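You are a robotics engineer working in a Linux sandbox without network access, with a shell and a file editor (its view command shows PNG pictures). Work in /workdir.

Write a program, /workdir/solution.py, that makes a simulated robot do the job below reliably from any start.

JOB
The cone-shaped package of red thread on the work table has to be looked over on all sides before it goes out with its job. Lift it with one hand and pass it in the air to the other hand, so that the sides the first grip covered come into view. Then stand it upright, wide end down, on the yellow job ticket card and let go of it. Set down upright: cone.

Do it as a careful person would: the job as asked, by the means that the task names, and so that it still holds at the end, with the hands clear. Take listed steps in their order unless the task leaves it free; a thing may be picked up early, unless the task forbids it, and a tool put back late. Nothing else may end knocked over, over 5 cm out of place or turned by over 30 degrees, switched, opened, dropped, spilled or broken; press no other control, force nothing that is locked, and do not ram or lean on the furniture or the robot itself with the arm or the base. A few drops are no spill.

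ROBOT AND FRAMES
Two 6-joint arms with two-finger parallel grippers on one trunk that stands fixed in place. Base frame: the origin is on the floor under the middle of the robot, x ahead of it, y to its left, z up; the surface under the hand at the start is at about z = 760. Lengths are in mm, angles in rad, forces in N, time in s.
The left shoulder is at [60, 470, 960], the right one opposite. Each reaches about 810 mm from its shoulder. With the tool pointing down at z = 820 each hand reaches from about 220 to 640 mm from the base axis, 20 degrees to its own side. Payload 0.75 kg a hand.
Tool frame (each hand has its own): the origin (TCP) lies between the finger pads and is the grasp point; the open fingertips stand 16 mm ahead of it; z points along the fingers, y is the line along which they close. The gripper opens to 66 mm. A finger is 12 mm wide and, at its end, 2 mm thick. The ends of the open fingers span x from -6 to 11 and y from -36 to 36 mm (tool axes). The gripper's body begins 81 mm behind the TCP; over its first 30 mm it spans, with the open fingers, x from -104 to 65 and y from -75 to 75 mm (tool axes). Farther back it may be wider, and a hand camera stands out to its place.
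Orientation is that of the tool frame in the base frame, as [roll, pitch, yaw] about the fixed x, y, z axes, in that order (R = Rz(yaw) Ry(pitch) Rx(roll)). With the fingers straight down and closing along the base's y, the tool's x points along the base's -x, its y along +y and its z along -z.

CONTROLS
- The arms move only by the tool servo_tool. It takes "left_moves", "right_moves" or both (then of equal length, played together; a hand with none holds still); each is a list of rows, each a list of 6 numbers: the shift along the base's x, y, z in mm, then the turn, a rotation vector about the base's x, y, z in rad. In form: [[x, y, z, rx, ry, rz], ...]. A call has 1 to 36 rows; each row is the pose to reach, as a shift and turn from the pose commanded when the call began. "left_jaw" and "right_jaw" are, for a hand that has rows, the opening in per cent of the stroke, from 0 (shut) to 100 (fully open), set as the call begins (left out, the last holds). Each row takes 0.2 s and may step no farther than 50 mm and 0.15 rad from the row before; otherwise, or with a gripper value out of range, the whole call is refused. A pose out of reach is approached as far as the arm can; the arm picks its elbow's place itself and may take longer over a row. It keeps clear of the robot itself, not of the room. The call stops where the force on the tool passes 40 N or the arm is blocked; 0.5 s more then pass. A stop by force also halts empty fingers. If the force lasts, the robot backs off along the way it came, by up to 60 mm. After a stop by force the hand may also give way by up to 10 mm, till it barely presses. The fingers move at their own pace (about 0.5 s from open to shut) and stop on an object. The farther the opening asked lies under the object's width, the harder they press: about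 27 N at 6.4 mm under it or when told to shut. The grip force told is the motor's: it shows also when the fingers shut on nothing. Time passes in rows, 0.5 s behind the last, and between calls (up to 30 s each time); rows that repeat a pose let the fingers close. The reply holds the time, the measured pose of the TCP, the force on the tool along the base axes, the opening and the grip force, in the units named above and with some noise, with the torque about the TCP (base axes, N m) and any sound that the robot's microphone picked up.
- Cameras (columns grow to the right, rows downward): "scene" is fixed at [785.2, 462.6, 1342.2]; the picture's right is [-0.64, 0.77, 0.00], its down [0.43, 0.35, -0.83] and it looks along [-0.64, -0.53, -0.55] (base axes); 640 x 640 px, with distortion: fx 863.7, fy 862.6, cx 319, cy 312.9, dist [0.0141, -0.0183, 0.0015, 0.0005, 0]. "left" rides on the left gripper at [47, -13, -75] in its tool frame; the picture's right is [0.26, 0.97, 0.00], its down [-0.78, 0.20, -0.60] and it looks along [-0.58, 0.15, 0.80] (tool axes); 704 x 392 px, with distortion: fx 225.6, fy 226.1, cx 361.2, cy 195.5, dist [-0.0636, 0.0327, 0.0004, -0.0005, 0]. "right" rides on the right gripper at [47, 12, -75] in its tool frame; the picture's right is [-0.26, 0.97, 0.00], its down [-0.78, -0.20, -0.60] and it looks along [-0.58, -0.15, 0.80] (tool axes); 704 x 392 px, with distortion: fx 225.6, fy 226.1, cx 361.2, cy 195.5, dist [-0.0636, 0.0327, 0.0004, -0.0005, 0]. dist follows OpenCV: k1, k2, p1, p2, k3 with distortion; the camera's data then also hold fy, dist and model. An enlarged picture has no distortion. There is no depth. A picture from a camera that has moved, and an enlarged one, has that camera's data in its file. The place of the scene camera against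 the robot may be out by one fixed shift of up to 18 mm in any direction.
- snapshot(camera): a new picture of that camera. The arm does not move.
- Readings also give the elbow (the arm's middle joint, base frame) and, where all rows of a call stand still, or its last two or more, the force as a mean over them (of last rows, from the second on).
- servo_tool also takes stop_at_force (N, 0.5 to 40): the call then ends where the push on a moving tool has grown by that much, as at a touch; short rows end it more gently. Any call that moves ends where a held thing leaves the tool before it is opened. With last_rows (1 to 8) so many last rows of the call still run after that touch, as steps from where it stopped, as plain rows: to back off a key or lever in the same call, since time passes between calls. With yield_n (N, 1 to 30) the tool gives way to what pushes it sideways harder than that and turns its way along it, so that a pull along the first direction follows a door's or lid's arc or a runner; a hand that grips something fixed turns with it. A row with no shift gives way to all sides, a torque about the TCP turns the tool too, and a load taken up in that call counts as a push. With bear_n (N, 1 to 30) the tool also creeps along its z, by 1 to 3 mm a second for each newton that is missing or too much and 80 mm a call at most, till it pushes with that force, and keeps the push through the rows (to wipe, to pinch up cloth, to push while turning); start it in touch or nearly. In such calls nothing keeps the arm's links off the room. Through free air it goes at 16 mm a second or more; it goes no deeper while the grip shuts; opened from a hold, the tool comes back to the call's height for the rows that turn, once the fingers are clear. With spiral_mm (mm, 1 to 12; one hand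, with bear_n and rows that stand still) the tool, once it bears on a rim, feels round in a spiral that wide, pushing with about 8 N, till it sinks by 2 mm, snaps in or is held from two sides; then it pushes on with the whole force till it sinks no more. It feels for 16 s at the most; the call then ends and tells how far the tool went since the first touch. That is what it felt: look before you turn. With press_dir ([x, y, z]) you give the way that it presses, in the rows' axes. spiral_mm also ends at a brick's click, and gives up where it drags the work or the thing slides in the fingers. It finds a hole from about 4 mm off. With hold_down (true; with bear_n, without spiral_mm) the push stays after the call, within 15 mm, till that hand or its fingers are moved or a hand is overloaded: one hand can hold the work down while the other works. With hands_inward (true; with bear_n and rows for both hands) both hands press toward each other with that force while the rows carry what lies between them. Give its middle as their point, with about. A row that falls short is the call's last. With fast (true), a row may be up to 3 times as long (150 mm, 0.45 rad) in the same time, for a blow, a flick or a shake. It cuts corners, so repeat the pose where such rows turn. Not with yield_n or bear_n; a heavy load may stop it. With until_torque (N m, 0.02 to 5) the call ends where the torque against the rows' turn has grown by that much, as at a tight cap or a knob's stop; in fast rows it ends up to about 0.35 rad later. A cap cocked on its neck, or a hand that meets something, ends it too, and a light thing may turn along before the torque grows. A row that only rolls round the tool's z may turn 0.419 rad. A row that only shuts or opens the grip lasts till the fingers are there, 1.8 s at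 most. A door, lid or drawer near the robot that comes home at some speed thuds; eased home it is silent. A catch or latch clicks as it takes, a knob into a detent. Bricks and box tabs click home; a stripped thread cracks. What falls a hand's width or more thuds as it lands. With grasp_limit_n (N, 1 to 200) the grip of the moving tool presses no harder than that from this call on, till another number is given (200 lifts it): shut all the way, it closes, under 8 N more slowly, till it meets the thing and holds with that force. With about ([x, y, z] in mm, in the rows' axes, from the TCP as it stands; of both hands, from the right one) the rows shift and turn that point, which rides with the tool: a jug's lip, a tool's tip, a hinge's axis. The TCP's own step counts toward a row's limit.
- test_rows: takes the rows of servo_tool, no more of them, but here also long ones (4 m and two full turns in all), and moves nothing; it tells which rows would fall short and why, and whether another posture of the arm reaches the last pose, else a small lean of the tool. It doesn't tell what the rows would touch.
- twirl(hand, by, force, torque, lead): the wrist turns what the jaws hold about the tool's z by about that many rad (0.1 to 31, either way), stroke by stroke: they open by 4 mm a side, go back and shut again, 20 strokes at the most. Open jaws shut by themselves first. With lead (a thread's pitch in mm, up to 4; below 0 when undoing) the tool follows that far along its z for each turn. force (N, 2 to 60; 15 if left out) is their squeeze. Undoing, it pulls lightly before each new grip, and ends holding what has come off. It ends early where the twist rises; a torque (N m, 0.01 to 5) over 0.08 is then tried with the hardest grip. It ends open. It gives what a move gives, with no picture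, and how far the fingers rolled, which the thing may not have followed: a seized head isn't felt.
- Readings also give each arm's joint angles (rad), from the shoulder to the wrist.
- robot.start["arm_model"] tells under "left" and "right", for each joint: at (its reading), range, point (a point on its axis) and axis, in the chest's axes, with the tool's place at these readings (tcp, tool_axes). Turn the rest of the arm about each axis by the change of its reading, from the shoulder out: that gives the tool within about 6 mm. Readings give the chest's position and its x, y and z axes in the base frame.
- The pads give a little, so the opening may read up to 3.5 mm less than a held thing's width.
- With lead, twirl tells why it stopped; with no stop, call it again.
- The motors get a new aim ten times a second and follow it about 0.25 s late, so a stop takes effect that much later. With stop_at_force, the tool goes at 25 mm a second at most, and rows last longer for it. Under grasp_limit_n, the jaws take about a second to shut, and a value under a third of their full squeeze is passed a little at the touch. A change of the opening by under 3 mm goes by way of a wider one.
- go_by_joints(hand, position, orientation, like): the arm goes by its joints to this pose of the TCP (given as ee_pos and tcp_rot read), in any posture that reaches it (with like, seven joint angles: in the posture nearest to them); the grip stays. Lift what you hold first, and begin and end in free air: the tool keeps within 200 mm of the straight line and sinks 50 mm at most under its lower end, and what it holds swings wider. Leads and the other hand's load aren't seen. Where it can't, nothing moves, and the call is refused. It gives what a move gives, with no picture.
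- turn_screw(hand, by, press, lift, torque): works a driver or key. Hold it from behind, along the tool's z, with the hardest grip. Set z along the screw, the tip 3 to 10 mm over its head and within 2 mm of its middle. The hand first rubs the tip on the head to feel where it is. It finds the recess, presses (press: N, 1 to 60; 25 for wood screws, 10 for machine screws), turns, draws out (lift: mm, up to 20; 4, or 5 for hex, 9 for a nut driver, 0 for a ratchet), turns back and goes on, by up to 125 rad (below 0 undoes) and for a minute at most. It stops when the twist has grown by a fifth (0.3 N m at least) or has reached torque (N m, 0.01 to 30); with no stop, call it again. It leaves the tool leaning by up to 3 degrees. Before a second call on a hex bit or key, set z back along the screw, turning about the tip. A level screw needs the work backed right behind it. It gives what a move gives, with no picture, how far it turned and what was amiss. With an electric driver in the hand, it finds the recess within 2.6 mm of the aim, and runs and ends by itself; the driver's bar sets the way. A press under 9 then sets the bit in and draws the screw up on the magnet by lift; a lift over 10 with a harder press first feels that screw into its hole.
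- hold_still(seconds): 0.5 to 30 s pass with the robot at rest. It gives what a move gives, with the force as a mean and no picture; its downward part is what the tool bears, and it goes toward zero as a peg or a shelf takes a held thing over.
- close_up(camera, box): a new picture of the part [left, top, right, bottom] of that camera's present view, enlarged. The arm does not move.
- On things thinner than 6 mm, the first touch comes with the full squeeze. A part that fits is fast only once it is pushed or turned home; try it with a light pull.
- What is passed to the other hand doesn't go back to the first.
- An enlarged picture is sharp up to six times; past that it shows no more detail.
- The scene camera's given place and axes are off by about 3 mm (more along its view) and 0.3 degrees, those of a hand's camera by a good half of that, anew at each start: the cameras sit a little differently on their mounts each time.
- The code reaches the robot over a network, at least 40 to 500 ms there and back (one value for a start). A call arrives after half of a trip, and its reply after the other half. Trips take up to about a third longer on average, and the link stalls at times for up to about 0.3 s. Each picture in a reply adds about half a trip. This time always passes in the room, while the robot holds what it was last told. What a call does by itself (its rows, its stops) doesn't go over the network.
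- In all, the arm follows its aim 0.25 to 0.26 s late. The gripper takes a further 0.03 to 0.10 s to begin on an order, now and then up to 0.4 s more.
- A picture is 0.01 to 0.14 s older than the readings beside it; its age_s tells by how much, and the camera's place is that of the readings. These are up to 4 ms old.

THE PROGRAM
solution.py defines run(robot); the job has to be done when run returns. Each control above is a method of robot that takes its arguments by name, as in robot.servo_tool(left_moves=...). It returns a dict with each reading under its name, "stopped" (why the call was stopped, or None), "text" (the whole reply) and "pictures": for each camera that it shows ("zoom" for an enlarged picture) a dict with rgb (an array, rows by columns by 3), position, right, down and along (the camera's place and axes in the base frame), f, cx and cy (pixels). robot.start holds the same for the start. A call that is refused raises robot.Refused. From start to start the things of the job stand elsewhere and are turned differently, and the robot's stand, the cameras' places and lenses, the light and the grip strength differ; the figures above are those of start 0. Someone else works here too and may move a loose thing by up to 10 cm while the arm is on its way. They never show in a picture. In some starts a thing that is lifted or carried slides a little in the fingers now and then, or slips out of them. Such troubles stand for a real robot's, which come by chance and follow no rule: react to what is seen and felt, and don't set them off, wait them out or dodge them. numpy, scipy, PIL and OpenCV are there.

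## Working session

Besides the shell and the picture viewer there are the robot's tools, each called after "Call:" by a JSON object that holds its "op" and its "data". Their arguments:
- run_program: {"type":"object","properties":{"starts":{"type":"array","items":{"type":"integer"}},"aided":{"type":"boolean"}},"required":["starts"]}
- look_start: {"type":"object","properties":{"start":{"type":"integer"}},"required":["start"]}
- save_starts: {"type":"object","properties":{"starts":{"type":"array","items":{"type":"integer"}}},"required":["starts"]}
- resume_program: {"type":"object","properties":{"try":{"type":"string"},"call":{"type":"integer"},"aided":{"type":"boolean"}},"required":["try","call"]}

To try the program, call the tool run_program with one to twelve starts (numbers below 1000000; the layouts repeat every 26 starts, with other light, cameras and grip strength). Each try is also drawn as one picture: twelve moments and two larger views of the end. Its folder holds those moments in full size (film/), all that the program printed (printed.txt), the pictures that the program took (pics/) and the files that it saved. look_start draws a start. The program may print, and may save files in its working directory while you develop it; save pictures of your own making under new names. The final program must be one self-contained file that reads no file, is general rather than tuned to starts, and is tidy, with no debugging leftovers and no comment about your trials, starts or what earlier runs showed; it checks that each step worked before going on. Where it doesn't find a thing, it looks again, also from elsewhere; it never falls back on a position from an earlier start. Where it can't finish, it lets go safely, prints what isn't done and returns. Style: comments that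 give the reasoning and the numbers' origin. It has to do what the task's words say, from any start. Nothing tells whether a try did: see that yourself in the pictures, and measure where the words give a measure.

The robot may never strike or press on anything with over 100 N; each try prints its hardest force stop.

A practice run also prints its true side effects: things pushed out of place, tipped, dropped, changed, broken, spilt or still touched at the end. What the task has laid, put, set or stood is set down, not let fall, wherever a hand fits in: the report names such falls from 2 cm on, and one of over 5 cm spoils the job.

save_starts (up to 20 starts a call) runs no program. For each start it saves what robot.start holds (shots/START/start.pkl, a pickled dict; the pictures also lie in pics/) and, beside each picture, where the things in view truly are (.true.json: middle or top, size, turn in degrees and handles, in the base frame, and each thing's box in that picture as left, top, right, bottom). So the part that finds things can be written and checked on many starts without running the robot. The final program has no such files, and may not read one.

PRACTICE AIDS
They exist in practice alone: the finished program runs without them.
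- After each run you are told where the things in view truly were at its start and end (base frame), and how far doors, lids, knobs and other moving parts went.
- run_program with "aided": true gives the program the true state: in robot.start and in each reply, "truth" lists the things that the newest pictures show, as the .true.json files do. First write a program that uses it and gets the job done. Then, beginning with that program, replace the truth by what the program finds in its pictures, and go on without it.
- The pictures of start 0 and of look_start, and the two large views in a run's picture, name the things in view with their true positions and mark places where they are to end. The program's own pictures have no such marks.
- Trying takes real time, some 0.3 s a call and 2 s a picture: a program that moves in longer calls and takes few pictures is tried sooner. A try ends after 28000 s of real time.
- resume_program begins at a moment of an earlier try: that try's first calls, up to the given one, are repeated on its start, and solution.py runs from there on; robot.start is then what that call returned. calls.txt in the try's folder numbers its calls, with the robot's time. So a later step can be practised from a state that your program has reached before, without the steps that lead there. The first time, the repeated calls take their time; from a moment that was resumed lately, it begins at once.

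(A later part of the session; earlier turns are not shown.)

```bash
cd /workdir; head -26 runs/004_start10/printed.txt | cut -c1-230; cat > mont.py <<'E'
import sys,glob
from PIL import Image, ImageDraw
def mont(files,cols,scale,out='pics/m.png'):
    ims=[Image.open(f).convert('RGB') for f in files]
    w=max(i.width for i in ims); h=max(i.height for i in ims)
    W=Image.new('RGB',(w*cols,h*((len(ims)+cols-1)//cols)))
    for j,(i,f) in enumerate(zip(ims,files)):
        ImageDraw.Draw(i).text((4,4),f.split('/')[-1],fill=(0,255,255),font_size=18)
        W.paste(i,(w*(j%cols),h*(j//cols)))
    W.resize((int(W.width*scale),int(W.height*scale)),Image.LANCZOS).save(out)
if __name__=='__main__':
    mont(sys.argv[3:],int(sys.argv[1]),float(sys.argv[2]))
E
python3 mont.py 3 0.7 $(ls runs/004_start10/pics/*.png | grep -v 'scene\|000_')
```

```text
r 3.8 cmd [ 330. -200.  960.] err [-1.7 -0.5 -1.7] rot [-0.5  1.6  0.2] q [0.78, -0.2, 0.0, 2.3, 0.03, 0.38, -0.03] F [10.5, 9.8, -0.7] w 66.0 None ([464.0, 107.0, 818.0], 0)
r 5.5 cmd [ 330. -200.  900.] err [-0.2  1.7 10.6] rot [-0.4  0.4  0.2] q [0.78, 0.06, 0.0, 2.68, -0.01, -0.81, 0.01] F [1.0, 2.7, 7.4] w 66.0 None ([464.0, 107.0, 818.0], 0)
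l 8.4 cmd [423.1 143.7 975.8] err [0.6 2.  5.5] rot [ 0.2  0.3 -0.5] q [0.73, 0.19, 0.0, 1.65, 0.0, 0.87, 0.0] F [3.6, 0.0, 7.1] w 66.1 None ([464.0, 107.0, 818.0], 0)
l 9.5 cmd [442.  126.8 921.4] err [-3.1  4.   0.6] rot [ 0.1  1.1 -0.3] q [0.73, 0.33, 0.0, 1.66, 0.0, 0.74, -0.0] F [-10.3, 11.0, 0.4] w 66.1 None ([464.0, 107.0, 818.0], 0)
l 10.6 cmd [453.  116.9 889.7] err [-2.9  4.1 -0.6] rot [ 0.1  1.2 -0.1] q [0.73, 0.42, 0.0, 1.63, 0.0, 0.68, -0.0] F [-12.3, 11.2, 1.3] w 66.1 None ([464.0, 107.0, 818.0], 0)
l 11.7 cmd [464. 107. 858.] err [-4.   5.3 -1. ] rot [ 0.1  1.2 -0.1] q [0.73, 0.51, 0.0, 1.6, 0.0, 0.62, -0.0] F [-12.2, 11.7, 2.3] w 66.1 None ([464.0, 107.0, 818.0], 0)
l 13.7 cmd [464. 107. 858.] err [-2.9  4.  -1. ] rot [0.1 0.9 0.2] q [0.73, 0.51, 0.0, 1.6, 0.0, 0.62, -0.01] F [-7.2, 5.2, 2.4] w 49.0 None ([465.0, 106.0, 819.0], 0)
l 15.2 cmd [464. 107. 918.] err [ -3.8   4.5 -26.1] rot [0.1 3.2 0.2] q [0.73, 0.47, 0.0, 1.52, 0.0, 0.77, -0.01] F [-0.1, 0.9, -11.3] w 49.0 None ([463.0, 108.0, 854.0], 2)
l 16.9 cmd [470.  30. 920.] err [-2.8  3.2 -4.1] rot [ 0.1  1.  -0.2] q [0.82, 0.63, 0.0, 1.18, 0.0, 0.92, -0.0] F [-13.1, 14.8, -2.8] w 49.0 None ([471.0, 29.0, 878.0], 0)
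r 18.0 cmd [ 328.6 -198.6  900. ] err [-0.4 -0.2  8.5] rot [-0.2  0.3  0. ] q [0.78, 0.07, 0.0, 2.68, -0.01, -0.82, 0.0] F [-0.3, -0.6, 8.3] w 66.0 None ([471.0, 28.0, 878.0], 0)
r 18.8 cmd [ 327.2 -197.2  900. ] err [ 0.1 -1.   8.3] rot [-0.4  0.3 -0.2] q [0.78, 0.07, 0.0, 2.68, -0.02, -0.82, 0.01] F [0.3, -0.1, 8.0] w 66.0 None ([471.0, 28.0, 878.0], 0)
r 19.7 cmd [ 325.8 -195.8  900. ] err [-0.2 -0.4  8.6] rot [-0.3  0.2  0.1] q [0.8, 0.07, 0.0, 2.68, -0.01, -0.83, 0.01] F [2.2, -0.5, 7.5] w 66.0 None ([471.0, 28.0, 878.0], 0)
r 20.5 cmd [ 324.4 -194.4  900. ] err [ 0.4 -0.7  9. ] rot [-0.3 -0.   0. ] q [0.8, 0.07, 0.0, 2.68, -0.02, -0.84, 0.01] F [0.6, -0.9, 8.5] w 66.0 None ([471.0, 28.0, 878.0], 0)
r 21.3 cmd [ 323. -193.  900.] err [ 0.3 -1.3  8.2] rot [-0.2  0.2  0. ] q [0.8, 0.07, 0.0, 2.68, -0.02, -0.83, 0.01] F [-1.5, -1.3, 1.8] w 66.0 None ([471.0, 28.0, 878.0], 0)
r 22.1 cmd [ 324.4 -194.4  900. ] err [-1. -0.  8.] rot [-0.6  0.2 -0.1] q [0.8, 0.07, 0.0, 2.68, -0.02, -0.83, 0.01] F [-1.2, 1.1, 8.0] w 66.0 None ([471.0, 28.0, 878.0], 0)
r 22.8 cmd [ 325.8 -195.8  900. ] err [-0.9 -0.   8. ] rot [-0.5  0.2  0. ] q [0.8, 0.07, 0.0, 2.68, -0.02, -0.83, 0.01] F [-0.9, -0.9, 7.5] w 66.0 None ([471.0, 28.0, 878.0], 0)
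r 23.6 cmd [ 327.2 -197.2  900. ] err [-1.   0.2  7.8] rot [-0.7  0.2 -0.2] q [0.79, 0.07, 0.0, 2.68, -0.03, -0.83, 0.01] F [-2.4, 0.6, 7.6] w 66.0 None ([471.0, 28.0, 878.0], 0)
r 24.4 cmd [ 328.6 -198.6  900. ] err [-1.4  0.2  7.5] rot [-0.7  0.2 -0.2] q [0.78, 0.07, 0.0, 2.68, -0.03, -0.83, 0.01] F [0.1, -0.6, 2.6] w 66.0 None ([471.0, 28.0, 878.0], 0)
r 25.2 cmd [ 330. -200.  900.] err [-1.4  0.4  7.7] rot [-0.7  0.2 -0.2] q [0.78, 0.07, 0.0, 2.68, -0.03, -0.83, 0.01] F [0.9, 1.5, 7.3] w 66.0 None ([471.0, 28.0, 878.0], 0)
r 26.0 cmd [ 331.4 -201.4  900. ] err [-2.1  0.6  7.6] rot [-0.9  0.2 -0.2] q [0.78, 0.07, 0.0, 2.68, -0.03, -0.83, 0.01] F [1.4, 2.6, 7.6] w 66.0 None ([471.0, 28.0, 878.0], 0)
r 26.8 cmd [ 332.8 -202.8  900. ] err [-1.6  0.5  7.3] rot [-0.8  0.2 -0.2] q [0.77, 0.07, 0.0, 2.69, -0.02, -0.83, 0.01] F [-2.9, -0.9, 7.9] w 66.0 None ([471.0, 28.0, 878.0], 0)
r 27.5 cmd [ 334.2 -204.2  900. ] err [-1.6 -0.1  7.6] rot [-0.6  0.2 -0. ] q [0.76, 0.07, 0.0, 2.69, -0.02, -0.83, 0.01] F [0.2, 2.2, 7.6] w 66.0 None ([471.0, 28.0, 878.0], 0)
r 28.3 cmd [ 334.2 -204.2  902. ] err [-1.5 -0.6  5.1] rot [-0.5  0.4 -0. ] q [0.76, 0.07, 0.0, 2.69, -0.02, -0.83, 0.01] F [-1.0, 1.6, -1.5] w 66.0 None ([471.0, 28.0, 878.0], 0)
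r 29.1 cmd [ 334.2 -204.2  904. ] err [-2.  -1.4  0.7] rot [-0.5  1.1 -0. ] q [0.76, 0.07, 0.0, 2.69, -0.02, -0.82, 0.01] F [0.8, -0.2, -9.0] w 66.0 None ([471.0, 28.0, 877.0], 0)
r 29.9 cmd [ 334.2 -204.2  906. ] err [-2.3 -1.9 -2.7] rot [-0.5  1.6 -0.1] q [0.76, 0.07, 0.0, 2.69, -0.02, -0.81, 0.01] F [2.8, 0.9, -13.6] w 66.0 None ([471.0, 28.0, 877.0], 0)
r 30.7 cmd [ 334.2 -204.2  908. ] err [-2.1 -2.  -2.4] rot [-0.5  1.6 -0.1] q [0.76, 0.06, 0.0, 2.69, -0.02, -0.8, 0.01] F [3.2, 1.5, -15.0] w 66.0 None ([471.0, 27.0, 877.0], 0)
```

View /workdir/pics/m.png

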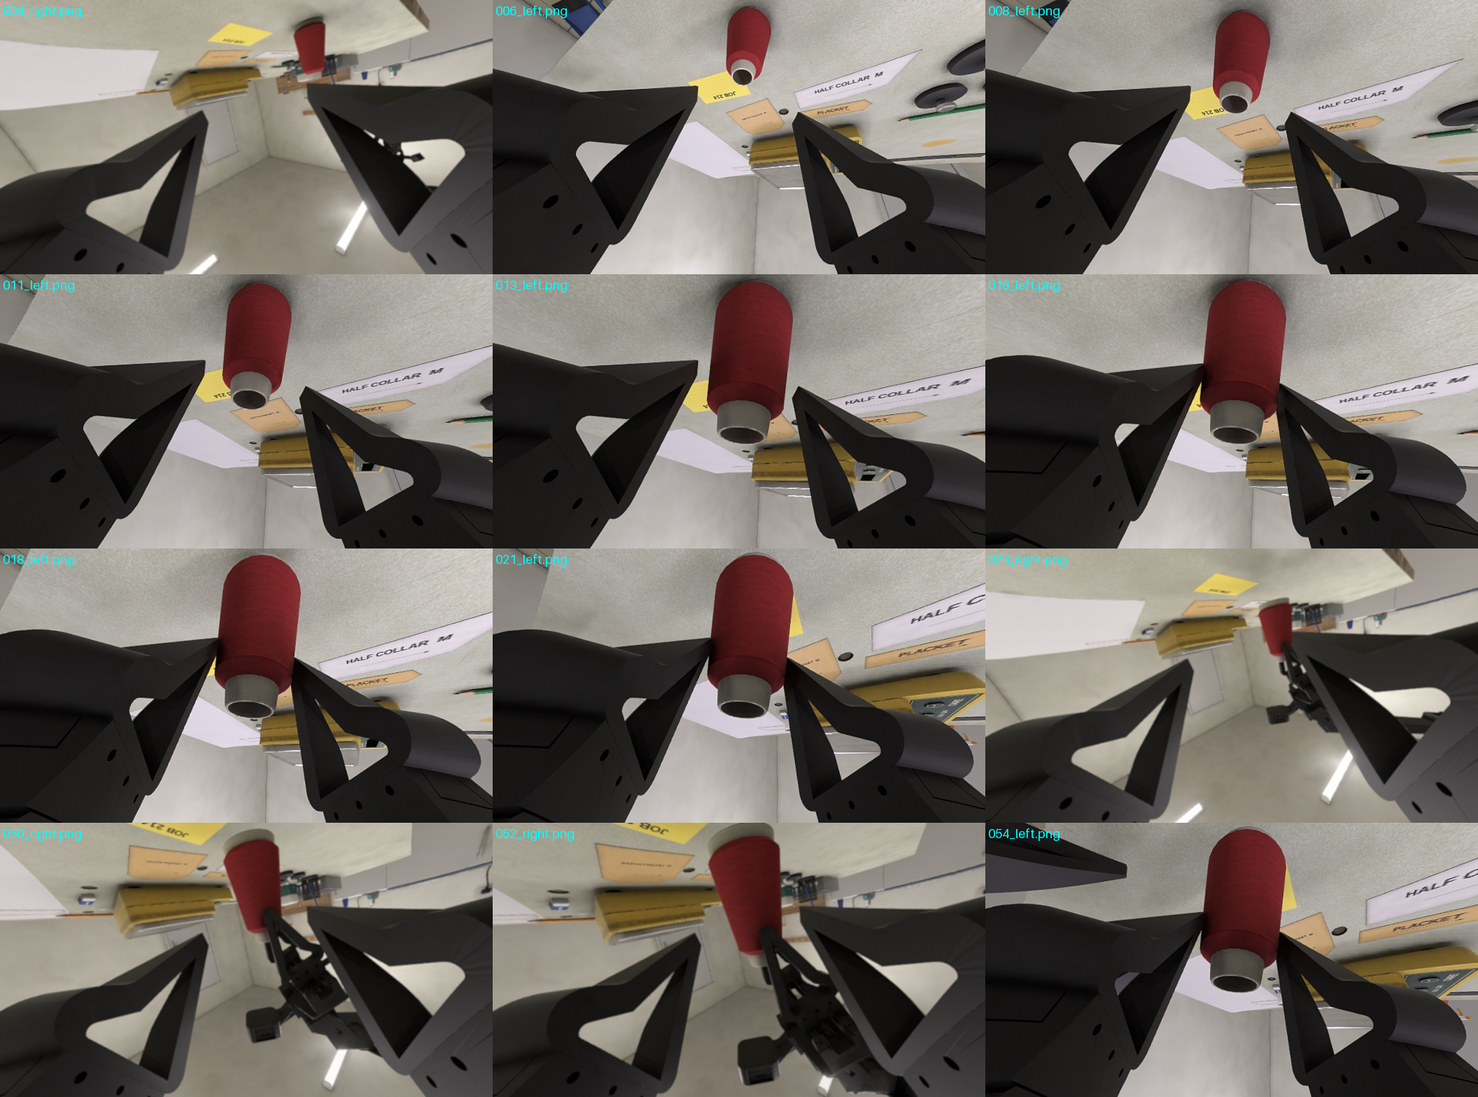

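View /workdir/runs/004_start10/film.png

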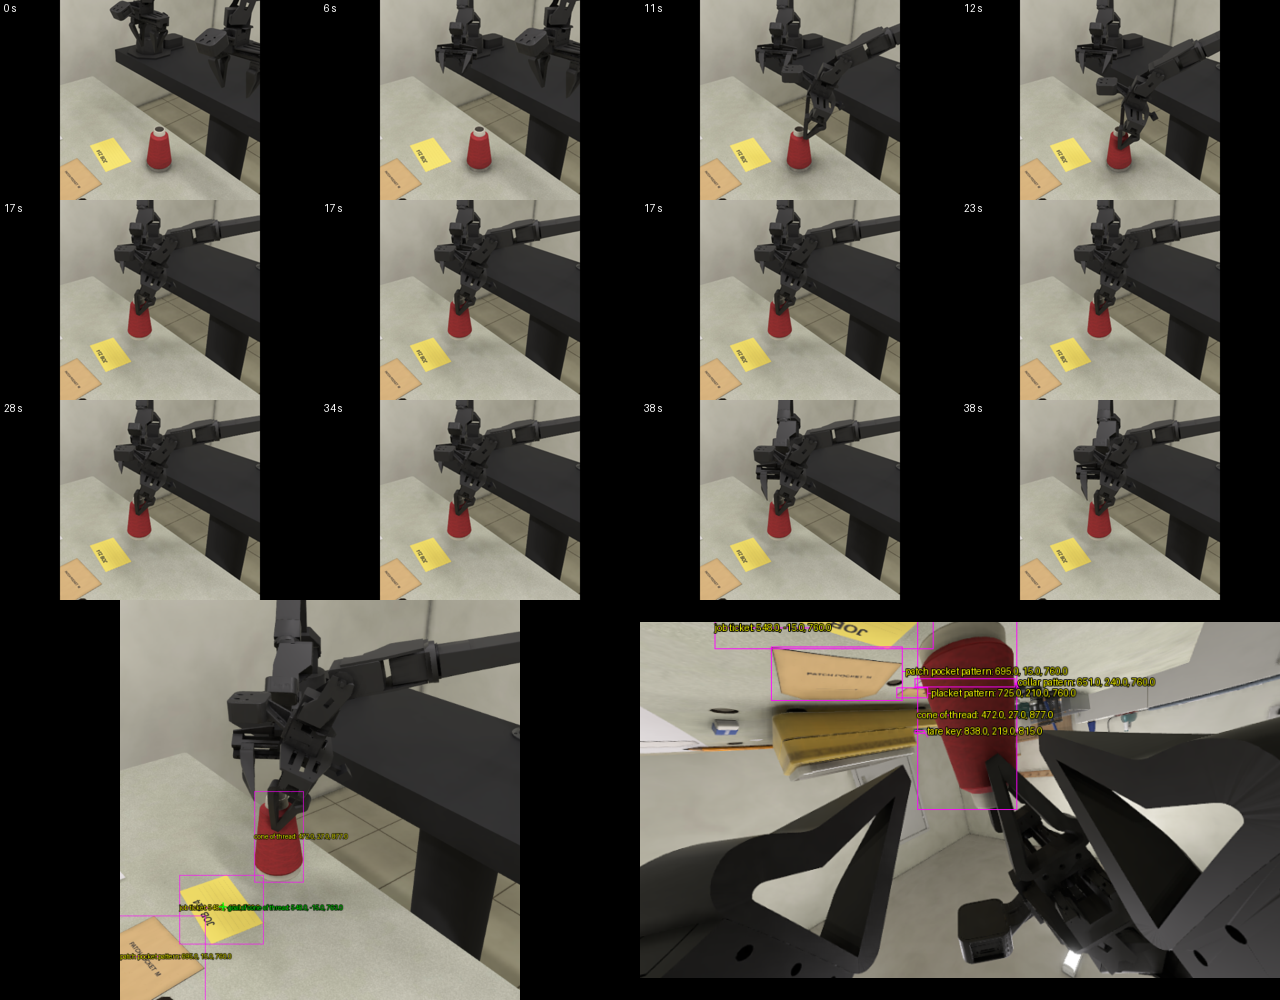

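```bash
cd /workdir; mkdir -p src; cat > lag.py <<'E'
import re,sys,numpy as np
from scipy.spatial.transform import Rotation as Rot
SH={'l':np.array([60,470,960.]),'r':np.array([60,-470,960.])}
def frame(az,pitch,roll=0):
    return (Rot.from_euler('z',az)*Rot.from_euler('y',np.pi/2+pitch)*Rot.from_euler('z',roll)).as_matrix()
def ik(h,p,R):
    w=p-199.7*R[:,2]-SH[h]; az=np.arctan2(w[1],w[0]); r=np.hypot(*w[:2]); D=np.linalg.norm(w)
    up=np.arctan2(w[2],r)+np.arccos((305.9**2+D*D-300**2)/(2*305.9*D))
    el=np.pi-np.arccos((305.9**2+300**2-D*D)/(2*305.9*300))
    return np.array([az,-up,el,-np.arcsin(R[2,2])+up-el])
last={}
for k,l in enumerate(open('runs/004_start10/printed.txt')):
    a=[np.array(x.split(),float) for x in re.findall(r'\[([^\],]*)\]',l)[:3]]
    h=l[0]; th=np.radians(65 if h=='l' else (50 if k==0 else 20)); d=a[0]-SH[h]
    R=frame(np.arctan2(d[1],d[0]),th); Rm=R@Rot.from_rotvec(np.radians(a[2])).as_matrix()
    qc,qm=ik(h,a[0],R),ik(h,a[0]+a[1],Rm)
    print(h,'moved',((qm-last.get(h,qm))*1000).round().astype(int),'lag',((qc-qm)*1000).round().astype(int)); last[h]=qm
E
python3 lag.py | awk 'NR<14 || NR>23'
cat > src/see.py <<'E'
# ----------------------------------------------------------------------------- the things
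TABLE = 760.0                       # height of the table top (from the job's description)
UP = np.array([0.0, 0.0, 1.0])
# The winding as (height over the foot, radius), measured in an enlarged picture.  Below it is
# the white rim of the tube (radius 31), above it the white nose (up to 117).
WINDING = [(9.5, 30.5), (13.6, 34.0), (98.7, 23.0), (104.1, 15.6)]
CONE_HEIGHT = 117.0
TAPER = np.arctan2(34.0 - 23.0, 98.7 - 13.6)
LYING_FOOT = 35.5                   # height of the foot's middle when the cone lies on its flank
_turn = np.linspace(0, 2 * np.pi, 48, endpoint=False)
CONE_SHAPE = np.vstack([np.c_[r * np.cos(_turn), r * np.sin(_turn), h + 0 * _turn]
                        for h, r in WINDING])
TICKET_SHAPE = np.array([[x * 63.5, y * 38.0, 0.0] for x in (-1, 1) for y in (-1, 1)])  # 5 x 3 inch

# A thing as one picture shows it: `place` is the middle of the cone's foot or of the ticket,
# `axes` its rotation (z along the cone's axis or the ticket's normal), `score` 0 to 1.
Seen = namedtuple("Seen", "place axes score")


def unit(v):
    return v / np.linalg.norm(v)


def turned(rotvec):
    return Rotation.from_rotvec(rotvec).as_matrix()


def angle(a, b):
    return float(np.arccos(np.clip(unit(a) @ unit(b), -1, 1)))


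def swing(a, b):
    """The shortest rotation that takes direction a to direction b."""
    normal = np.cross(a, b)
    return turned(normal / max(np.linalg.norm(normal), 1e-9) * angle(a, b))


def cone_width(height):
    return 2 * float(np.interp(height, *zip(*WINDING)))


# ----------------------------------------------------------------------------- seeing
class View:
    """One picture: finds the cone and the ticket by fitting their known outlines to it."""

    def __init__(self, picture, fixed):
        self.eye = np.array(picture["position"], float)
        self.axes = np.array([picture[k] for k in ("right", "down", "along")], float)
        self.f = picture["f"]
        self.lens = np.array([[self.f, 0, picture["cx"]],
                              [0, picture.get("fy", self.f), picture["cy"]], [0, 0, 1]])
        self.dist = np.array(picture.get("dist", np.zeros(5)), float)
        # How far the camera's told pose may be out, as (rad, mm in height at the table): the
        # scene camera by 0.3 degrees and a shift, a hand's camera by 2 to 6 degrees.
        self.doubt = (0.008, 10.0) if fixed else (0.07, 20.0)
        rgb = cv2.GaussianBlur(np.asarray(picture["rgb"], np.float32), (0, 0), 0.8)
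        # Table, walls and floor are near grey, so the bright dull pixels give the light's colour.
        flat = rgb[::4, ::4].reshape(-1, 3)
        dull = flat[(flat.min(1) > 0.62 * flat.max(1)) & (flat.max(1) > 70) & (flat.max(1) < 250)]
        white = np.median(dull, axis=0) if len(dull) > 50 else np.full(3, 150.0)
        r, g, b = np.moveaxis(rgb * white.mean() / white, 2, 0)
        self.dark = np.maximum(r, g) < 0.5 * white.mean()          # the robot is black
        # The thread has about three times as much red as green or blue; wood and the manila
        # patterns have far less, and orange things lack the blue.
        self.redness = r - (g + b) / 2
        self.red = (r > 1.7 * np.maximum(g, b)) & (self.redness > 22) & (g - b < 0.2 * (r - b))
        # The ticket's hue is about 52 degrees, the manila patterns' about 30.
        self.yellowness = g - b - 1.5 * np.maximum(r - g, 0)
        self.yellow = (b < 0.72 * g) & (r - g < 0.33 * (r - b)) & (g < 1.15 * r) & (g > 80)

    def flat(self, points):
        """Points of the base frame in an ideal picture (pixels from the optical axis)."""
        q = (points - self.eye) @ self.axes.T
        return self.f * q[:, :2] / np.maximum(q[:, 2:], 10.0)

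    def pixels(self, points):
        rays = np.c_[np.clip(self.flat(points) / self.f, -1.8, 1.8), np.ones(len(points))]
        return cv2.projectPoints(rays, np.zeros(3), np.zeros(3), self.lens, self.dist)[0][:, 0]

    def undistorted(self, pixels):
        pixels = np.asarray(pixels, float).reshape(-1, 1, 2)
        return self.f * cv2.undistortPoints(pixels, self.lens, self.dist)[:, 0]

    def on_level(self, flat, height):
        """Where the rays through ideal picture points meet a level plane; None if one doesn't."""
        rays = np.c_[flat / self.f, np.ones(len(flat))] @ self.axes
        reach = (height - self.eye[2]) / np.minimum(rays[:, 2], -1e-9)
        return self.eye + reach[:, None] * rays if (0 < reach).all() and (reach < 3000).all() else None

    def cover(self, points):
        mask = np.zeros(self.red.shape, np.uint8)
        cv2.fillConvexPoly(mask, cv2.convexHull(self.pixels(points).round().astype(np.int32)), 1)
        return mask > 0

    @staticmethod
    def blobs(mask, most):
        """The largest patches of a mask; parts split by a thin line or by print count as one."""
        mask = cv2.morphologyEx(mask.astype(np.uint8), cv2.MORPH_OPEN, np.ones((3, 3), np.uint8))
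        count, labels = cv2.connectedComponents(cv2.dilate(mask, np.ones((5, 5), np.uint8)))
        areas = np.bincount(labels[mask > 0], minlength=count)
        return [(labels == k) & (mask > 0) for k in np.argsort(-areas)[:most] if areas[k] > 120]

    def outline(self, blob, colour):
        """Sub-pixel points on a patch's convex outline, and which of them border on the robot."""
        contours = cv2.findContours(blob.astype(np.uint8), cv2.RETR_EXTERNAL, cv2.CHAIN_APPROX_NONE)[0]
        points = np.vstack(contours)[:, 0].astype(np.float32)
        depth, normal = hull_distance(points, points)
        size = np.array(blob.shape[::-1])
        keep = (depth > -2.0) & (points > 4).all(1) & (points < size - 5).all(1)
        points, normal = (a[keep][::1 + keep.sum() // 240] for a in (points, normal))
        if len(points) < 20:
            return None
        steps = np.arange(-4, 4.1, 0.5)
        line = (points[:, None] + steps[None, :, None] * normal[:, None]).astype(np.float32)
        level = cv2.remap(colour, line[..., 0], line[..., 1], cv2.INTER_LINEAR)
        inner, outer = level[:, :3].mean(1), level[:, -3:].mean(1)
        # The edge is where the colour has fallen half way, whatever the blur.
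        share = np.clip((level - outer[:, None]) / np.maximum(inner - outer, 1)[:, None], 0, 1)
        edge = points + normal * (steps[0] + 0.5 * (share.sum(1) - 0.5))[:, None]
        beyond = line[:, -1].round().astype(int)
        good = inner - outer > 10
        if good.sum() < 20:
            return None
        return self.undistorted(edge[good]), self.dark[beyond[:, 1], beyond[:, 0]][good]

    def fit(self, blob, outline, shape, place, axes, sd_place, sd_turn):
        """Move a shape from a guess, held by the given spreads, till it matches the outline."""
        edge, by_robot = outline
        spread = np.r_[sd_place, sd_turn]
        weight = np.sqrt(40 / len(edge)) / 0.5      # worth about 40 points good to half a pixel

        def placed(x):
            return place + x[:3] + shape @ (turned(x[3:]) @ axes).T

        def misfit(x, tolerance):
            out = hull_distance(edge, self.flat(placed(x)))[0]
            # No colour can lie outside the outline, but anything in front may cut into it.
            cut = np.where(by_robot, 0.3, 1.0) * out / np.sqrt(1 + (out / tolerance) ** 2)
            spill = out / (1 + (out / (2 * tolerance)) ** 2) ** 0.25
            return np.r_[weight * np.where(out < 0, cut, spill), x / spread]

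        x = np.zeros(6)
        for tolerance in (20.0, 4.0, 1.2):
            x = least_squares(misfit, x, args=(tolerance,), x_scale=[1] * 3 + [0.02] * 3,
                              max_nfev=20, ftol=1e-4).x
        # A good fit holds the whole patch, has no background inside, and stays near the guess.
        cover = self.cover(placed(x))
        held = (blob & cover).sum()
        score = held / blob.sum() * held / max((cover & (blob | ~self.dark)).sum(), 1)
        score *= min(1.0, held / (0.3 * max(cover.sum(), 1)))
        score -= 0.01 * np.sum((x / spread) ** 2)
        return Seen(place + x[:3], turned(x[3:]) @ axes, score)

    def cone_near(self, place, axes, sd_place=25.0, sd_turn=0.1):
        """The cone where it is expected, also in a hand and in the air; None if it isn't there."""
        zone = self.cover(place + CONE_SHAPE @ axes.T)
        parts = [b for b in self.blobs(self.red, 5) if (b & zone).any()]
        if not parts:
            return None
        blob = np.any(parts, axis=0)
        outline = self.outline(blob, self.redness)
        if outline is None:
            return None
        seen = self.fit(blob, outline, CONE_SHAPE, place, axes, [sd_place] * 3, [sd_turn] * 3)
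        return seen if seen.score > 0.6 else None

    def cone_on_table(self):
        """The cone anywhere on the table, standing or lying; None if it isn't in the picture."""
        sd_turn, sd_height = self.doubt
        fits = []
        for blob in self.blobs(self.red, 3):
            outline = self.outline(blob, self.redness)
            centre = self.undistorted(np.argwhere(blob).mean(0)[::-1])
            standing, lying = self.on_level(centre, TABLE + 53), self.on_level(centre, TABLE + 29)
            if outline is None or standing is None or not in_work_area(standing[0]):
                continue
            spread = [60, 60, sd_height]
            fits.append(self.fit(blob, outline, CONE_SHAPE, standing[0] - 53 * UP, np.eye(3),
                                 spread, [sd_turn] * 3))
            if fits[-1].score > 0.85:
                continue
            for heading in np.arange(6) * np.pi / 3:
                axes = turned(heading * UP) @ turned([0, np.pi / 2 + TAPER, 0])
                fits.append(self.fit(blob, outline, CONE_SHAPE, lying[0] - 53 * axes[:, 2], axes,
                                     spread, [sd_turn + 0.02, sd_turn + 0.02, 1.0]))
        best = max(fits, key=lambda s: s.score, default=None)
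        return best if best and best.score > 0.7 else None

    def ticket(self):
        """The ticket anywhere on the table, also partly hidden; None if it isn't in the picture."""
        sd_turn, sd_height = self.doubt
        fits = []
        parts = self.blobs(self.yellow, 4)
        # The cone in front of it may cut the ticket in two.
        for blob in parts + [a | b for a, b in combinations(parts[:3], 2)]:
            outline = self.outline(blob, self.yellowness)
            rim = outline and self.on_level(outline[0], TABLE)
            if rim is None or not in_work_area(rim.mean(0)):
                continue
            centre, sides, degrees = cv2.minAreaRect(rim[:, :2].astype(np.float32))
            if not 60 < max(sides) < 220:
                continue
            heading = np.radians(degrees + (90 if sides[0] < sides[1] else 0))
            fits.append(self.fit(blob, outline, TICKET_SHAPE, np.r_[centre, TABLE],
                                 turned(heading * UP), [60, 60, sd_height], [sd_turn, sd_turn, 1.0]))
        best = max(fits, key=lambda s: s.score, default=None)
        return best if best and best.score > 0.7 else None


def hull_distance(points, corners):
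    """Signed distance (positive outside) of points from the corners' convex hull, with normals."""
    hull = cv2.convexHull(corners.astype(np.float32), returnPoints=False)[:, 0]
    start = corners[hull].astype(float)
    side = np.roll(start, -1, axis=0) - start
    normal = np.c_[side[:, 1], -side[:, 0]] / np.maximum(np.linalg.norm(side, axis=1), 1e-9)[:, None]
    distance = points @ normal.T - (start * normal).sum(1)
    return distance.max(1), normal[distance.argmax(1)]


def in_work_area(point):
    """Ahead of the trunk and within what the two arms can reach."""
    return 200 < point[0] < 850 and abs(point[1]) < 900

E
cat > src/head.py <<'E'
from collections import namedtuple
from itertools import combinations

import cv2
import numpy as np
from scipy.optimize import least_squares
from scipy.spatial.transform import Rotation

E
cat > tsee.py <<'E'
import pickle,json,time
exec(open('src/head.py').read()+open('src/see.py').read())
np.set_printoptions(precision=1,suppress=True,linewidth=200)
for i in range(26):
    s=pickle.load(open(f'shots/{i}/start.pkl','rb'))
    T={t['name']:t for t in json.load(open(f'shots/{i}/pics/000_scene.true.json'))['things']}
    c0=np.array(T['cone of thread']['centre'][:2]+[760]); t0=np.array(T['job ticket']['centre'])
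    o=f'{i:2d}'; t=time.time()
    for c in ['scene','left','right']:
        v=View(s['pictures'][c],c=='scene'); a=v.cone_on_table(); b=v.ticket()
        o+=f' |{c[0]} '+(f'{(a.place-c0).round().astype(int)} {np.degrees(angle(a.axes[:,2],UP)):.0f} {a.score:.2f}' if a else '-')+' T '+(f'{(b.place-t0).round().astype(int)} {b.score:.2f}' if b else '-')
    print(o,f'{time.time()-t:.1f}s')
E
python3 tsee.py
```

```text
r moved [0 0 0 0] lag [  4  -6  13 -35]
r moved [    3   266   372 -1182] lag [  0  56   8 -72]
l moved [0 0 0 0] lag [ -6   5  13 -24]
l moved [  -3  138    2 -126] lag [ -3   7  -4 -23]
l moved [  0  92 -27 -63] lag [ -3   5  -4 -22]
l moved [  0  90 -31 -58] lag [ -4   9 -13 -17]
l moved [-1  3 -3 -5] lag [ -3   6 -10 -12]
l moved [ -1 -40 -74 154] lag [ -2 -42  -8  -5]
l moved [ -90  155 -342  149] lag [ -1   2 -12  -7]
r moved [  3   9   6 -17] lag [  3  48   2 -55]
r moved [-3  1  1 -1] lag [ 11  47   1 -54]
r moved [10  0  0 -2] lag [  6  47   2 -52]
r moved [ 2  1  0 -5] lag [  9  46   1 -47]
r moved [-1  0  0 12] lag [  7  24  -3 -40]
r moved [-1 -1  0 10] lag [  8  15  -3 -40]
r moved [ -1 -11  -1  12] lag [  9  16  -2 -42]
r moved [ 0  1  0 -3] lag [  8  25  -2 -49]
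r moved [ 1 -1  0 -8] lag [  7  36  -1 -52]
r moved [  1   0   0 -11] lag [  6  45  -1 -51]
r moved [ -1   6   0 -11] lag [  8  50   0 -51]
r moved [ 0  7  1 -9] lag [  7  53  -1 -52]
r moved [ 114  219 -526  320] lag [  7  21  -7 -27]
r moved [   1  150 -179   27] lag [  6  19 -16 -13]
 0 |s [ 4 -6 -4] 0 0.86 T [ 8 -2  4] 0.95 |l [  9  15 -15] 3 0.85 T [  9  17 -13] 0.93 |r [6 8 4] 2 0.95 T [-1  8  4] 0.95 0.4s
 1 |s [ 8  0 -5] 0 0.84 T [-3 -5  6] 0.91 |l - T - |r - T [-1  7  4] 0.95 0.5s
 2 |s [-12  -7  -4] 0 0.86 T [-8 -5  4] 0.94 |l [-34 -11  40] 105 0.76 T [ 11 -18  15] 0.96 |r - T [  7 -14  -3] 0.93 0.3s
 3 |s [-4  4 -6] 0 0.85 T [3 6 4] 0.98 |l [ -5 -18   8] 2 0.93 T [ 35 -53 -33] 0.79 |r [  1   0 -16] 3 0.79 T [ 4 -2 -7] 0.98 0.3s
 4 |s [-6 17 -8] 0 0.87 T [-7  3  1] 0.96 |l - T [-27  11 -14] 0.95 |r [ 9  0 -6] 2 0.85 T [-7 -7 -3] 0.95 0.4s
 5 |s [-15 -11  -8] 0 0.85 T [-11  -7   1] 0.96 |l [ 0 -4 -9] 2 0.71 T [-9 -8  1] 0.95 |r [  9  -2 -16] 4 0.78 T [13 -1  3] 0.95 0.6s
 6 |s [-17  17 -19] 0 0.80 T [-6  6 -2] 0.94 |l [ -6 -23   0] 3 0.77 T [-11 -21  13] 0.94 |r [-9  0 -9] 1 0.87 T [-6 -1 -6] 0.90 0.6s
 7 |s [ -8  27 -13] 0 0.84 T [-5 10 -1] 0.93 |l [ 11 -24 -19] 2 0.77 T [-12 -27   7] 0.90 |r - T [ -7 -40  -5] 0.85 0.5s
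 8 |s [ 4 15 -1] 0 0.88 T [8 5 7] 0.96 |l [13 -2 -6] 1 0.78 T [ 6 -2 -1] 0.95 |r - T [-12  -5  -6] 0.96 0.6s
 9 |s [  2   6 -12] 0 0.83 T - |l [-10 -12  -1] 3 0.75 T - |r [ 20 -12 -21] 5 0.78 T [ 17 -17  -4] 0.87 0.9s
10 |s [-2 -6 -7] 0 0.87 T [4 0 1] 0.97 |l - T - |r - T [9 9 0] 0.93 0.5s
11 |s [ -5 -16  -5] 0 0.85 T [  2 -11   6] 0.97 |l [  4 -21  -5] 2 0.75 T [ -6 -29   8] 0.94 |r - T [ -4 -19  -9] 0.96 0.4s
12 |s [-14   1 -14] 0 0.79 T [-10   5  -2] 0.98 |l [16 15 -8] 3 0.76 T [ 24  11 -10] 0.97 |r - T [12  8  0] 0.96 0.7s
13 |s [-18  23 -15] 0 0.82 T [-14   9   0] 0.97 |l [  3   5 -16] 1 0.78 T [ 8  2 -2] 0.94 |r [-21 -11  39] 96 0.93 T [-19  13  -3] 0.95 0.8s
14 |s [ 3 -5 -9] 0 0.81 T [ 6 -3  0] 0.98 |l [-26 -16 -15] 6 0.73 T [-41 -17   1] 0.94 |r - T [-11  -6  -8] 0.92 0.6s
15 |s [ -6   8 -13] 0 0.82 T [4 5 1] 0.95 |l [-19  -7  -9] 7 0.89 T [-5 -1  3] 0.95 |r [ -9 -32  47] 101 0.72 T [14 -2  4] 0.91 0.5s
16 |s [ 15   9 -11] 0 0.84 T [ 5  8 -5] 0.93 |l - T [-1 -4  0] 0.92 |r - T [-7 -7 -9] 0.95 0.8s
17 |s [-24  13 -20] 0 0.74 T [-10   7   2] 0.95 |l - T - |r - T [  1 -13   1] 0.93 0.2s
18 |s [-10  -5  -4] 0 0.87 T [  0 -11   6] 0.97 |l [ 11  15 -13] 4 0.71 T [ -5  11 -13] 0.95 |r - T [-9 15 -1] 0.92 0.6s
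19 |s [ -8 -12  -5] 0 0.86 T [-3 -6  5] 0.96 |l [ -5 -11 -19] 1 0.78 T - |r [  4   4 -11] 2 0.96 T [ 1 -4 -7] 0.93 0.3s
20 |s [ 1 -8  1] 0 0.88 T [ 7 -4  8] 0.94 |l [-4 -1 -8] 2 0.94 T - |r [-10   0  -2] 3 0.94 T - 0.1s
21 |s [ 3 -8 -5] 0 0.80 T [ 7 -6  2] 0.97 |l [  0 -28 -13] 4 0.77 T - |r [ 4 24 -1] 5 0.95 T [18 14  9] 0.95 0.6s
22 |s [  2   6 -10] 0 0.80 T [6 9 0] 0.95 |l [ 21  15 -11] 3 0.79 T - |r [ -8  -3 -16] 4 0.79 T [ -9 -10 -13] 0.85 0.8s
23 |s [-13   2  -9] 0 0.86 T [-5 -7  1] 0.97 |l [11  0 -2] 2 0.95 T [13 -1 -2] 0.97 |r [-3  3  2] 4 0.82 T [-10  -1  -2] 0.95 0.3s
24 |s [-20  -6 -16] 0 0.76 T [-12  -1   6] 0.94 |l [14  7 -9] 2 0.77 T [-16   7 -15] 0.93 |r [-18  18   5] 3 0.89 T [-15  12  -4] 0.93 0.6s
25 |s [-13 -17  -8] 0 0.79 T [ -6 -13  10] 0.94 |l [11 -2 -2] 2 0.75 T [20 -2 10] 0.95 |r [ 3 -6 -7] 6 0.80 T [-15  -8  -3] 0.95 0.8s
```

```bash
cd /workdir; cat > ov.py <<'E'
import pickle,json,time,sys
exec(open('src/head.py').read()+open('src/see.py').read())
np.set_printoptions(precision=1,suppress=True,linewidth=200)
def overlay(pic,v,seen,shape,mask,colour,size=420):
    rgb=np.ascontiguousarray(pic['rgb'][...,::-1])
    bl=v.blobs(mask,4)
    if seen is not None:
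        P=v.pixels(seen.place+shape@seen.axes.T); lo,hi=P.min(0),P.max(0)
    else:
        P=None; q=np.argwhere(bl[0])[:,::-1] if bl else np.array([[0,0],[600,400]]); lo,hi=q.min(0),q.max(0)
    c=(lo+hi)/2; k=size/(max(hi-lo)*1.3)
    M=np.array([[k,0,size/2-k*c[0]],[0,k,size/2-k*c[1]]])
    out=cv2.warpAffine(rgb,M,(size,size),flags=cv2.INTER_CUBIC)
    tr=lambda p:(p@M[:,:2].T+M[:,2])
    if P is not None:
        cv2.polylines(out,[(cv2.convexHull(tr(P).astype(np.float32))*16).astype(np.int32)],True,(0,255,0),1,cv2.LINE_AA,4)
    for b in bl:
        o=v.outline(b,colour)
        if o is None: continue
        px=cv2.projectPoints(np.c_[o[0]/v.f,np.ones(len(o[0]))],np.zeros(3),np.zeros(3),v.lens,v.dist)[0][:,0]
        for p,d in zip(tr(px),o[1]): cv2.circle(out,tuple(p.round().astype(int)),1,(255,0,255) if d else (255,128,0),-1)
    return out
def sheet(ims,cols,out='pics/m.png'):
    while len(ims)%cols: ims.append(np.zeros_like(ims[0]))
    cv2.imwrite(out,np.vstack([np.hstack(ims[i:i+cols]) for i in range(0,len(ims),cols)]))
if __name__=='__main__':
    ims=[]
    for a in sys.argv[1:]:
        i,c,w=a.split(':'); c={'s':'scene','l':'left','r':'right'}[c]
        pic=pickle.load(open(f'shots/{i}/start.pkl','rb'))['pictures'][c]; v=View(pic,c=='scene')
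        ims.append(overlay(pic,v,v.cone_on_table(),CONE_SHAPE,v.red,v.redness) if w=='c' else overlay(pic,v,v.ticket(),TICKET_SHAPE,v.yellow,v.yellowness))
    sheet(ims,3)
E
python3 ov.py 10:s:c 17:s:c 12:s:c 2:l:c 13:r:c 14:l:c 9:s:t 9:l:t 3:l:t
```

```text
(no output)
```

View /workdir/pics/m.png

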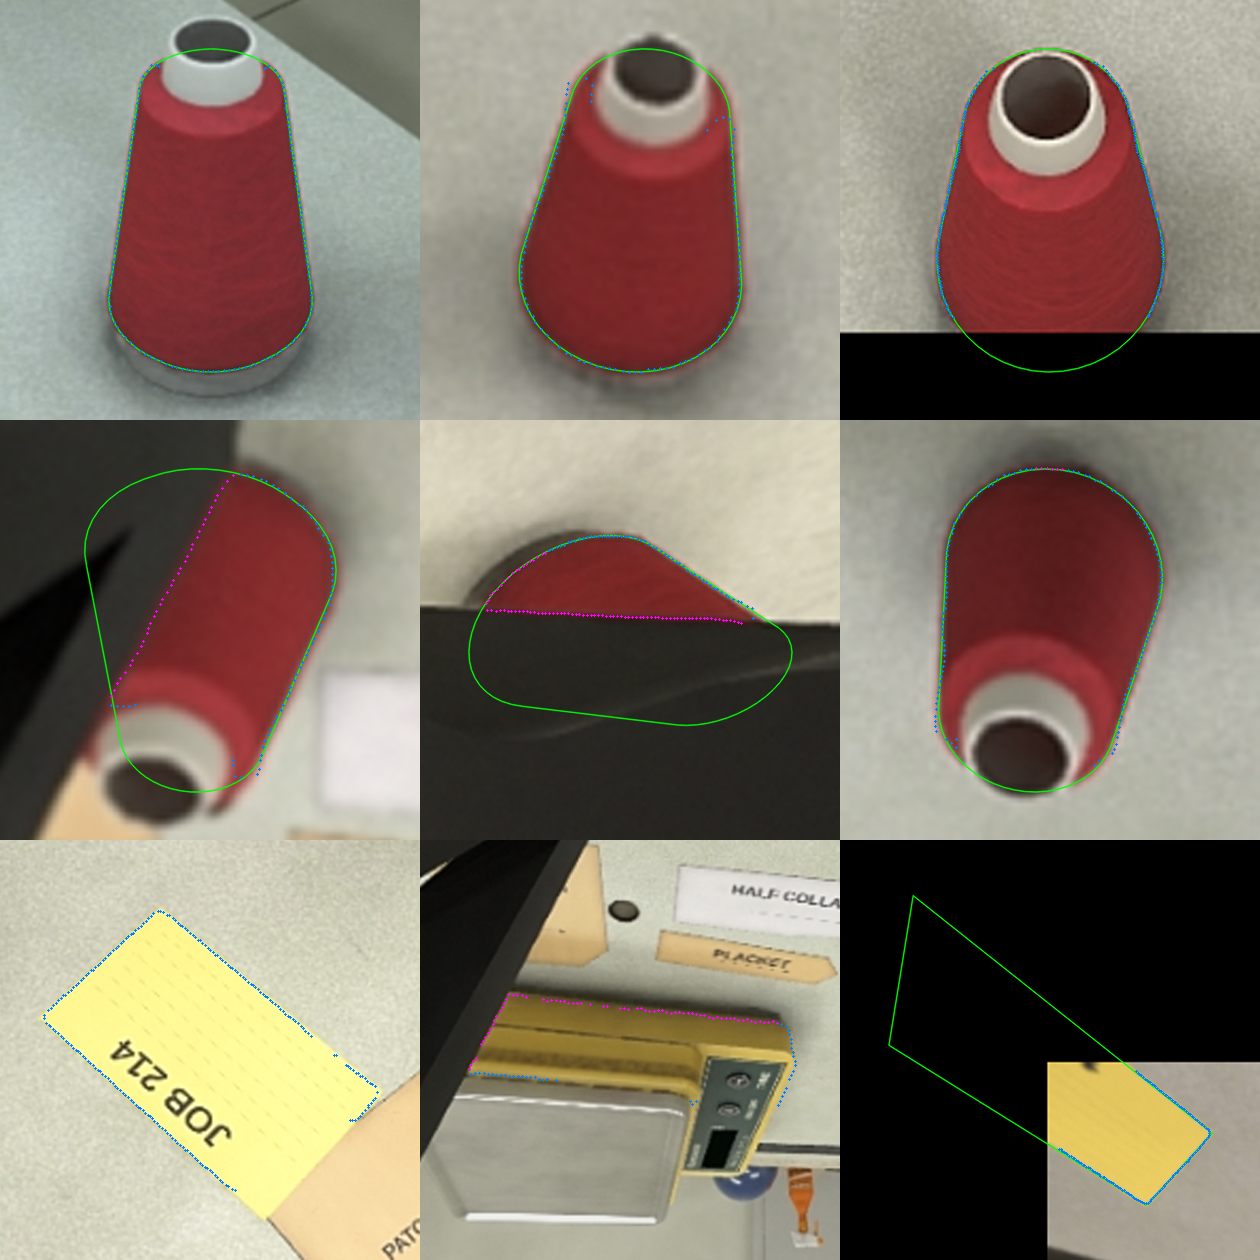

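```bash
cd /workdir; cat > col.py <<'E'
import pickle,json
exec(open('src/head.py').read()+open('src/see.py').read())
np.set_printoptions(precision=2,suppress=True,linewidth=200)
rows={}
for i in range(26):
    s=pickle.load(open(f'shots/{i}/start.pkl','rb'))
    for c in ['scene','left','right']:
        pic=s['pictures'][c]; v=View(pic,c=='scene')
        rgb=cv2.GaussianBlur(pic['rgb'].astype(np.float32),(0,0),1)
        flat = rgb[::4, ::4].reshape(-1, 3)
        dull = flat[(flat.min(1) > 0.62 * flat.max(1)) & (flat.max(1) > 70) & (flat.max(1) < 250)]
        white = np.median(dull, axis=0)
        for t in json.load(open(f'shots/{i}/pics/000_{c}.true.json'))['things']:
            if 'box' in t and t['name'] in('job ticket','patch pocket pattern','cone of thread'):
                l,u,r,b=[max(0,x) for x in t['box']]; q=rgb[u:b,l:r].reshape(-1,3); w=q*white.mean()/white
                k=(w[:,2]<0.85*w[:,0])&(w[:,0]>70)
                k&=(w[:,0]>1.5*w[:,1]) if t['name'][0]=='c' else (w[:,0]<1.5*w[:,1])
                if k.sum()>0.3*len(q)>100:
                    m=np.median(w[k],0); rows.setdefault(t['name'],[]).append([i,*np.median(q[k],0),*white,m[2]/m[1],(m[0]-m[1])/(m[0]-m[2]),m[0]/m[1]])
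for n,r in rows.items():
    r=np.array(r); print(n,len(r)); print(np.percentile(r[:,1:],[0,5,50,95,100],axis=0)); print(r[(r[:,0]==9)|(r[:,0]==6)])
E
python3 col.py
```

```text
cone of thread 70
[[ 85.45  28.28  27.08 144.44 138.32 121.49   0.99   0.99   2.6 ]
 [ 88.7   29.88  29.1  149.8  148.59 132.4    1.06   1.03   2.74]
 [117.05  38.3   37.88 171.7  166.83 152.55   1.1    1.06   2.94]
 [149.1   51.01  50.5  200.75 196.89 176.     1.14   1.08   3.07]
 [157.32  53.11  53.83 205.49 204.88 186.64   1.18   1.1    3.08]]
[[  6.   150.37  49.45  45.01 198.92 192.84 167.94   1.05   1.02   2.95]
 [  6.   147.56  50.75  49.17 204.75 203.9  178.88   1.1    1.06   2.9 ]
 [  6.   133.17  45.07  42.35 197.04 197.44 173.88   1.07   1.04   2.96]
 [  9.   151.27  51.22  49.81 198.05 196.22 168.95   1.13   1.07   2.93]
 [  9.   133.91  48.91  48.13 194.34 195.05 174.27   1.1    1.06   2.75]
 [  9.   132.42  45.26  42.89 200.26 194.95 172.72   1.07   1.04   2.85]]
job ticket 72
[[196.04 173.32  82.67 144.33 138.32 121.49   0.52  -0.16   0.95]
 [203.48 193.12  91.52 149.01 147.28 131.42   0.53   0.01   1.01]
 [232.88 216.16 111.11 171.33 166.83 152.98   0.56   0.13   1.06]
 [254.34 250.26 141.44 200.66 196.77 175.69   0.67   0.17   1.09]
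 [254.64 254.49 157.82 205.49 204.88 186.64   0.72   0.17   1.1 ]]
[[  6.   254.07 243.78 138.83 198.92 192.84 167.94   0.65   0.03   1.01]
 [  6.   240.99 226.87 120.05 204.75 203.9  178.88   0.6    0.13   1.06]
 [  6.   251.1  238.02 133.13 197.04 197.44 173.88   0.64   0.14   1.06]
 [  9.   254.26 248.67 153.45 198.05 196.22 168.95   0.72   0.04   1.01]
 [  9.   237.6  230.95 130.9  194.34 195.05 174.27   0.63   0.08   1.03]
 [  9.   254.64 254.49 153.9  200.26 194.95 172.72   0.68  -0.09   0.97]]
patch pocket pattern 45
[[175.82 145.97 104.96 144.44 138.32 122.39   0.77   0.4    1.12]
 [188.79 155.18 107.46 149.43 149.32 131.29   0.78   0.43   1.13]
 [207.74 178.4  131.29 171.68 167.12 153.     0.8    0.46   1.17]
 [250.31 216.01 155.39 200.98 198.46 173.8    0.85   0.49   1.18]
 [253.68 218.02 160.18 205.49 204.88 186.64   0.85   0.5    1.19]]
[[  6.   251.18 216.64 157.38 198.92 192.84 167.94   0.83   0.43   1.12]
 [  6.   234.6  201.69 144.64 204.75 203.9  178.88   0.82   0.46   1.16]
 [  6.   240.29 209.43 147.36 197.04 197.44 173.88   0.8    0.43   1.15]
 [  9.   246.83 218.02 160.18 198.05 196.22 168.95   0.85   0.45   1.12]
 [  9.   253.68 216.97 153.18 200.26 194.95 172.72   0.8    0.4    1.14]]
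```

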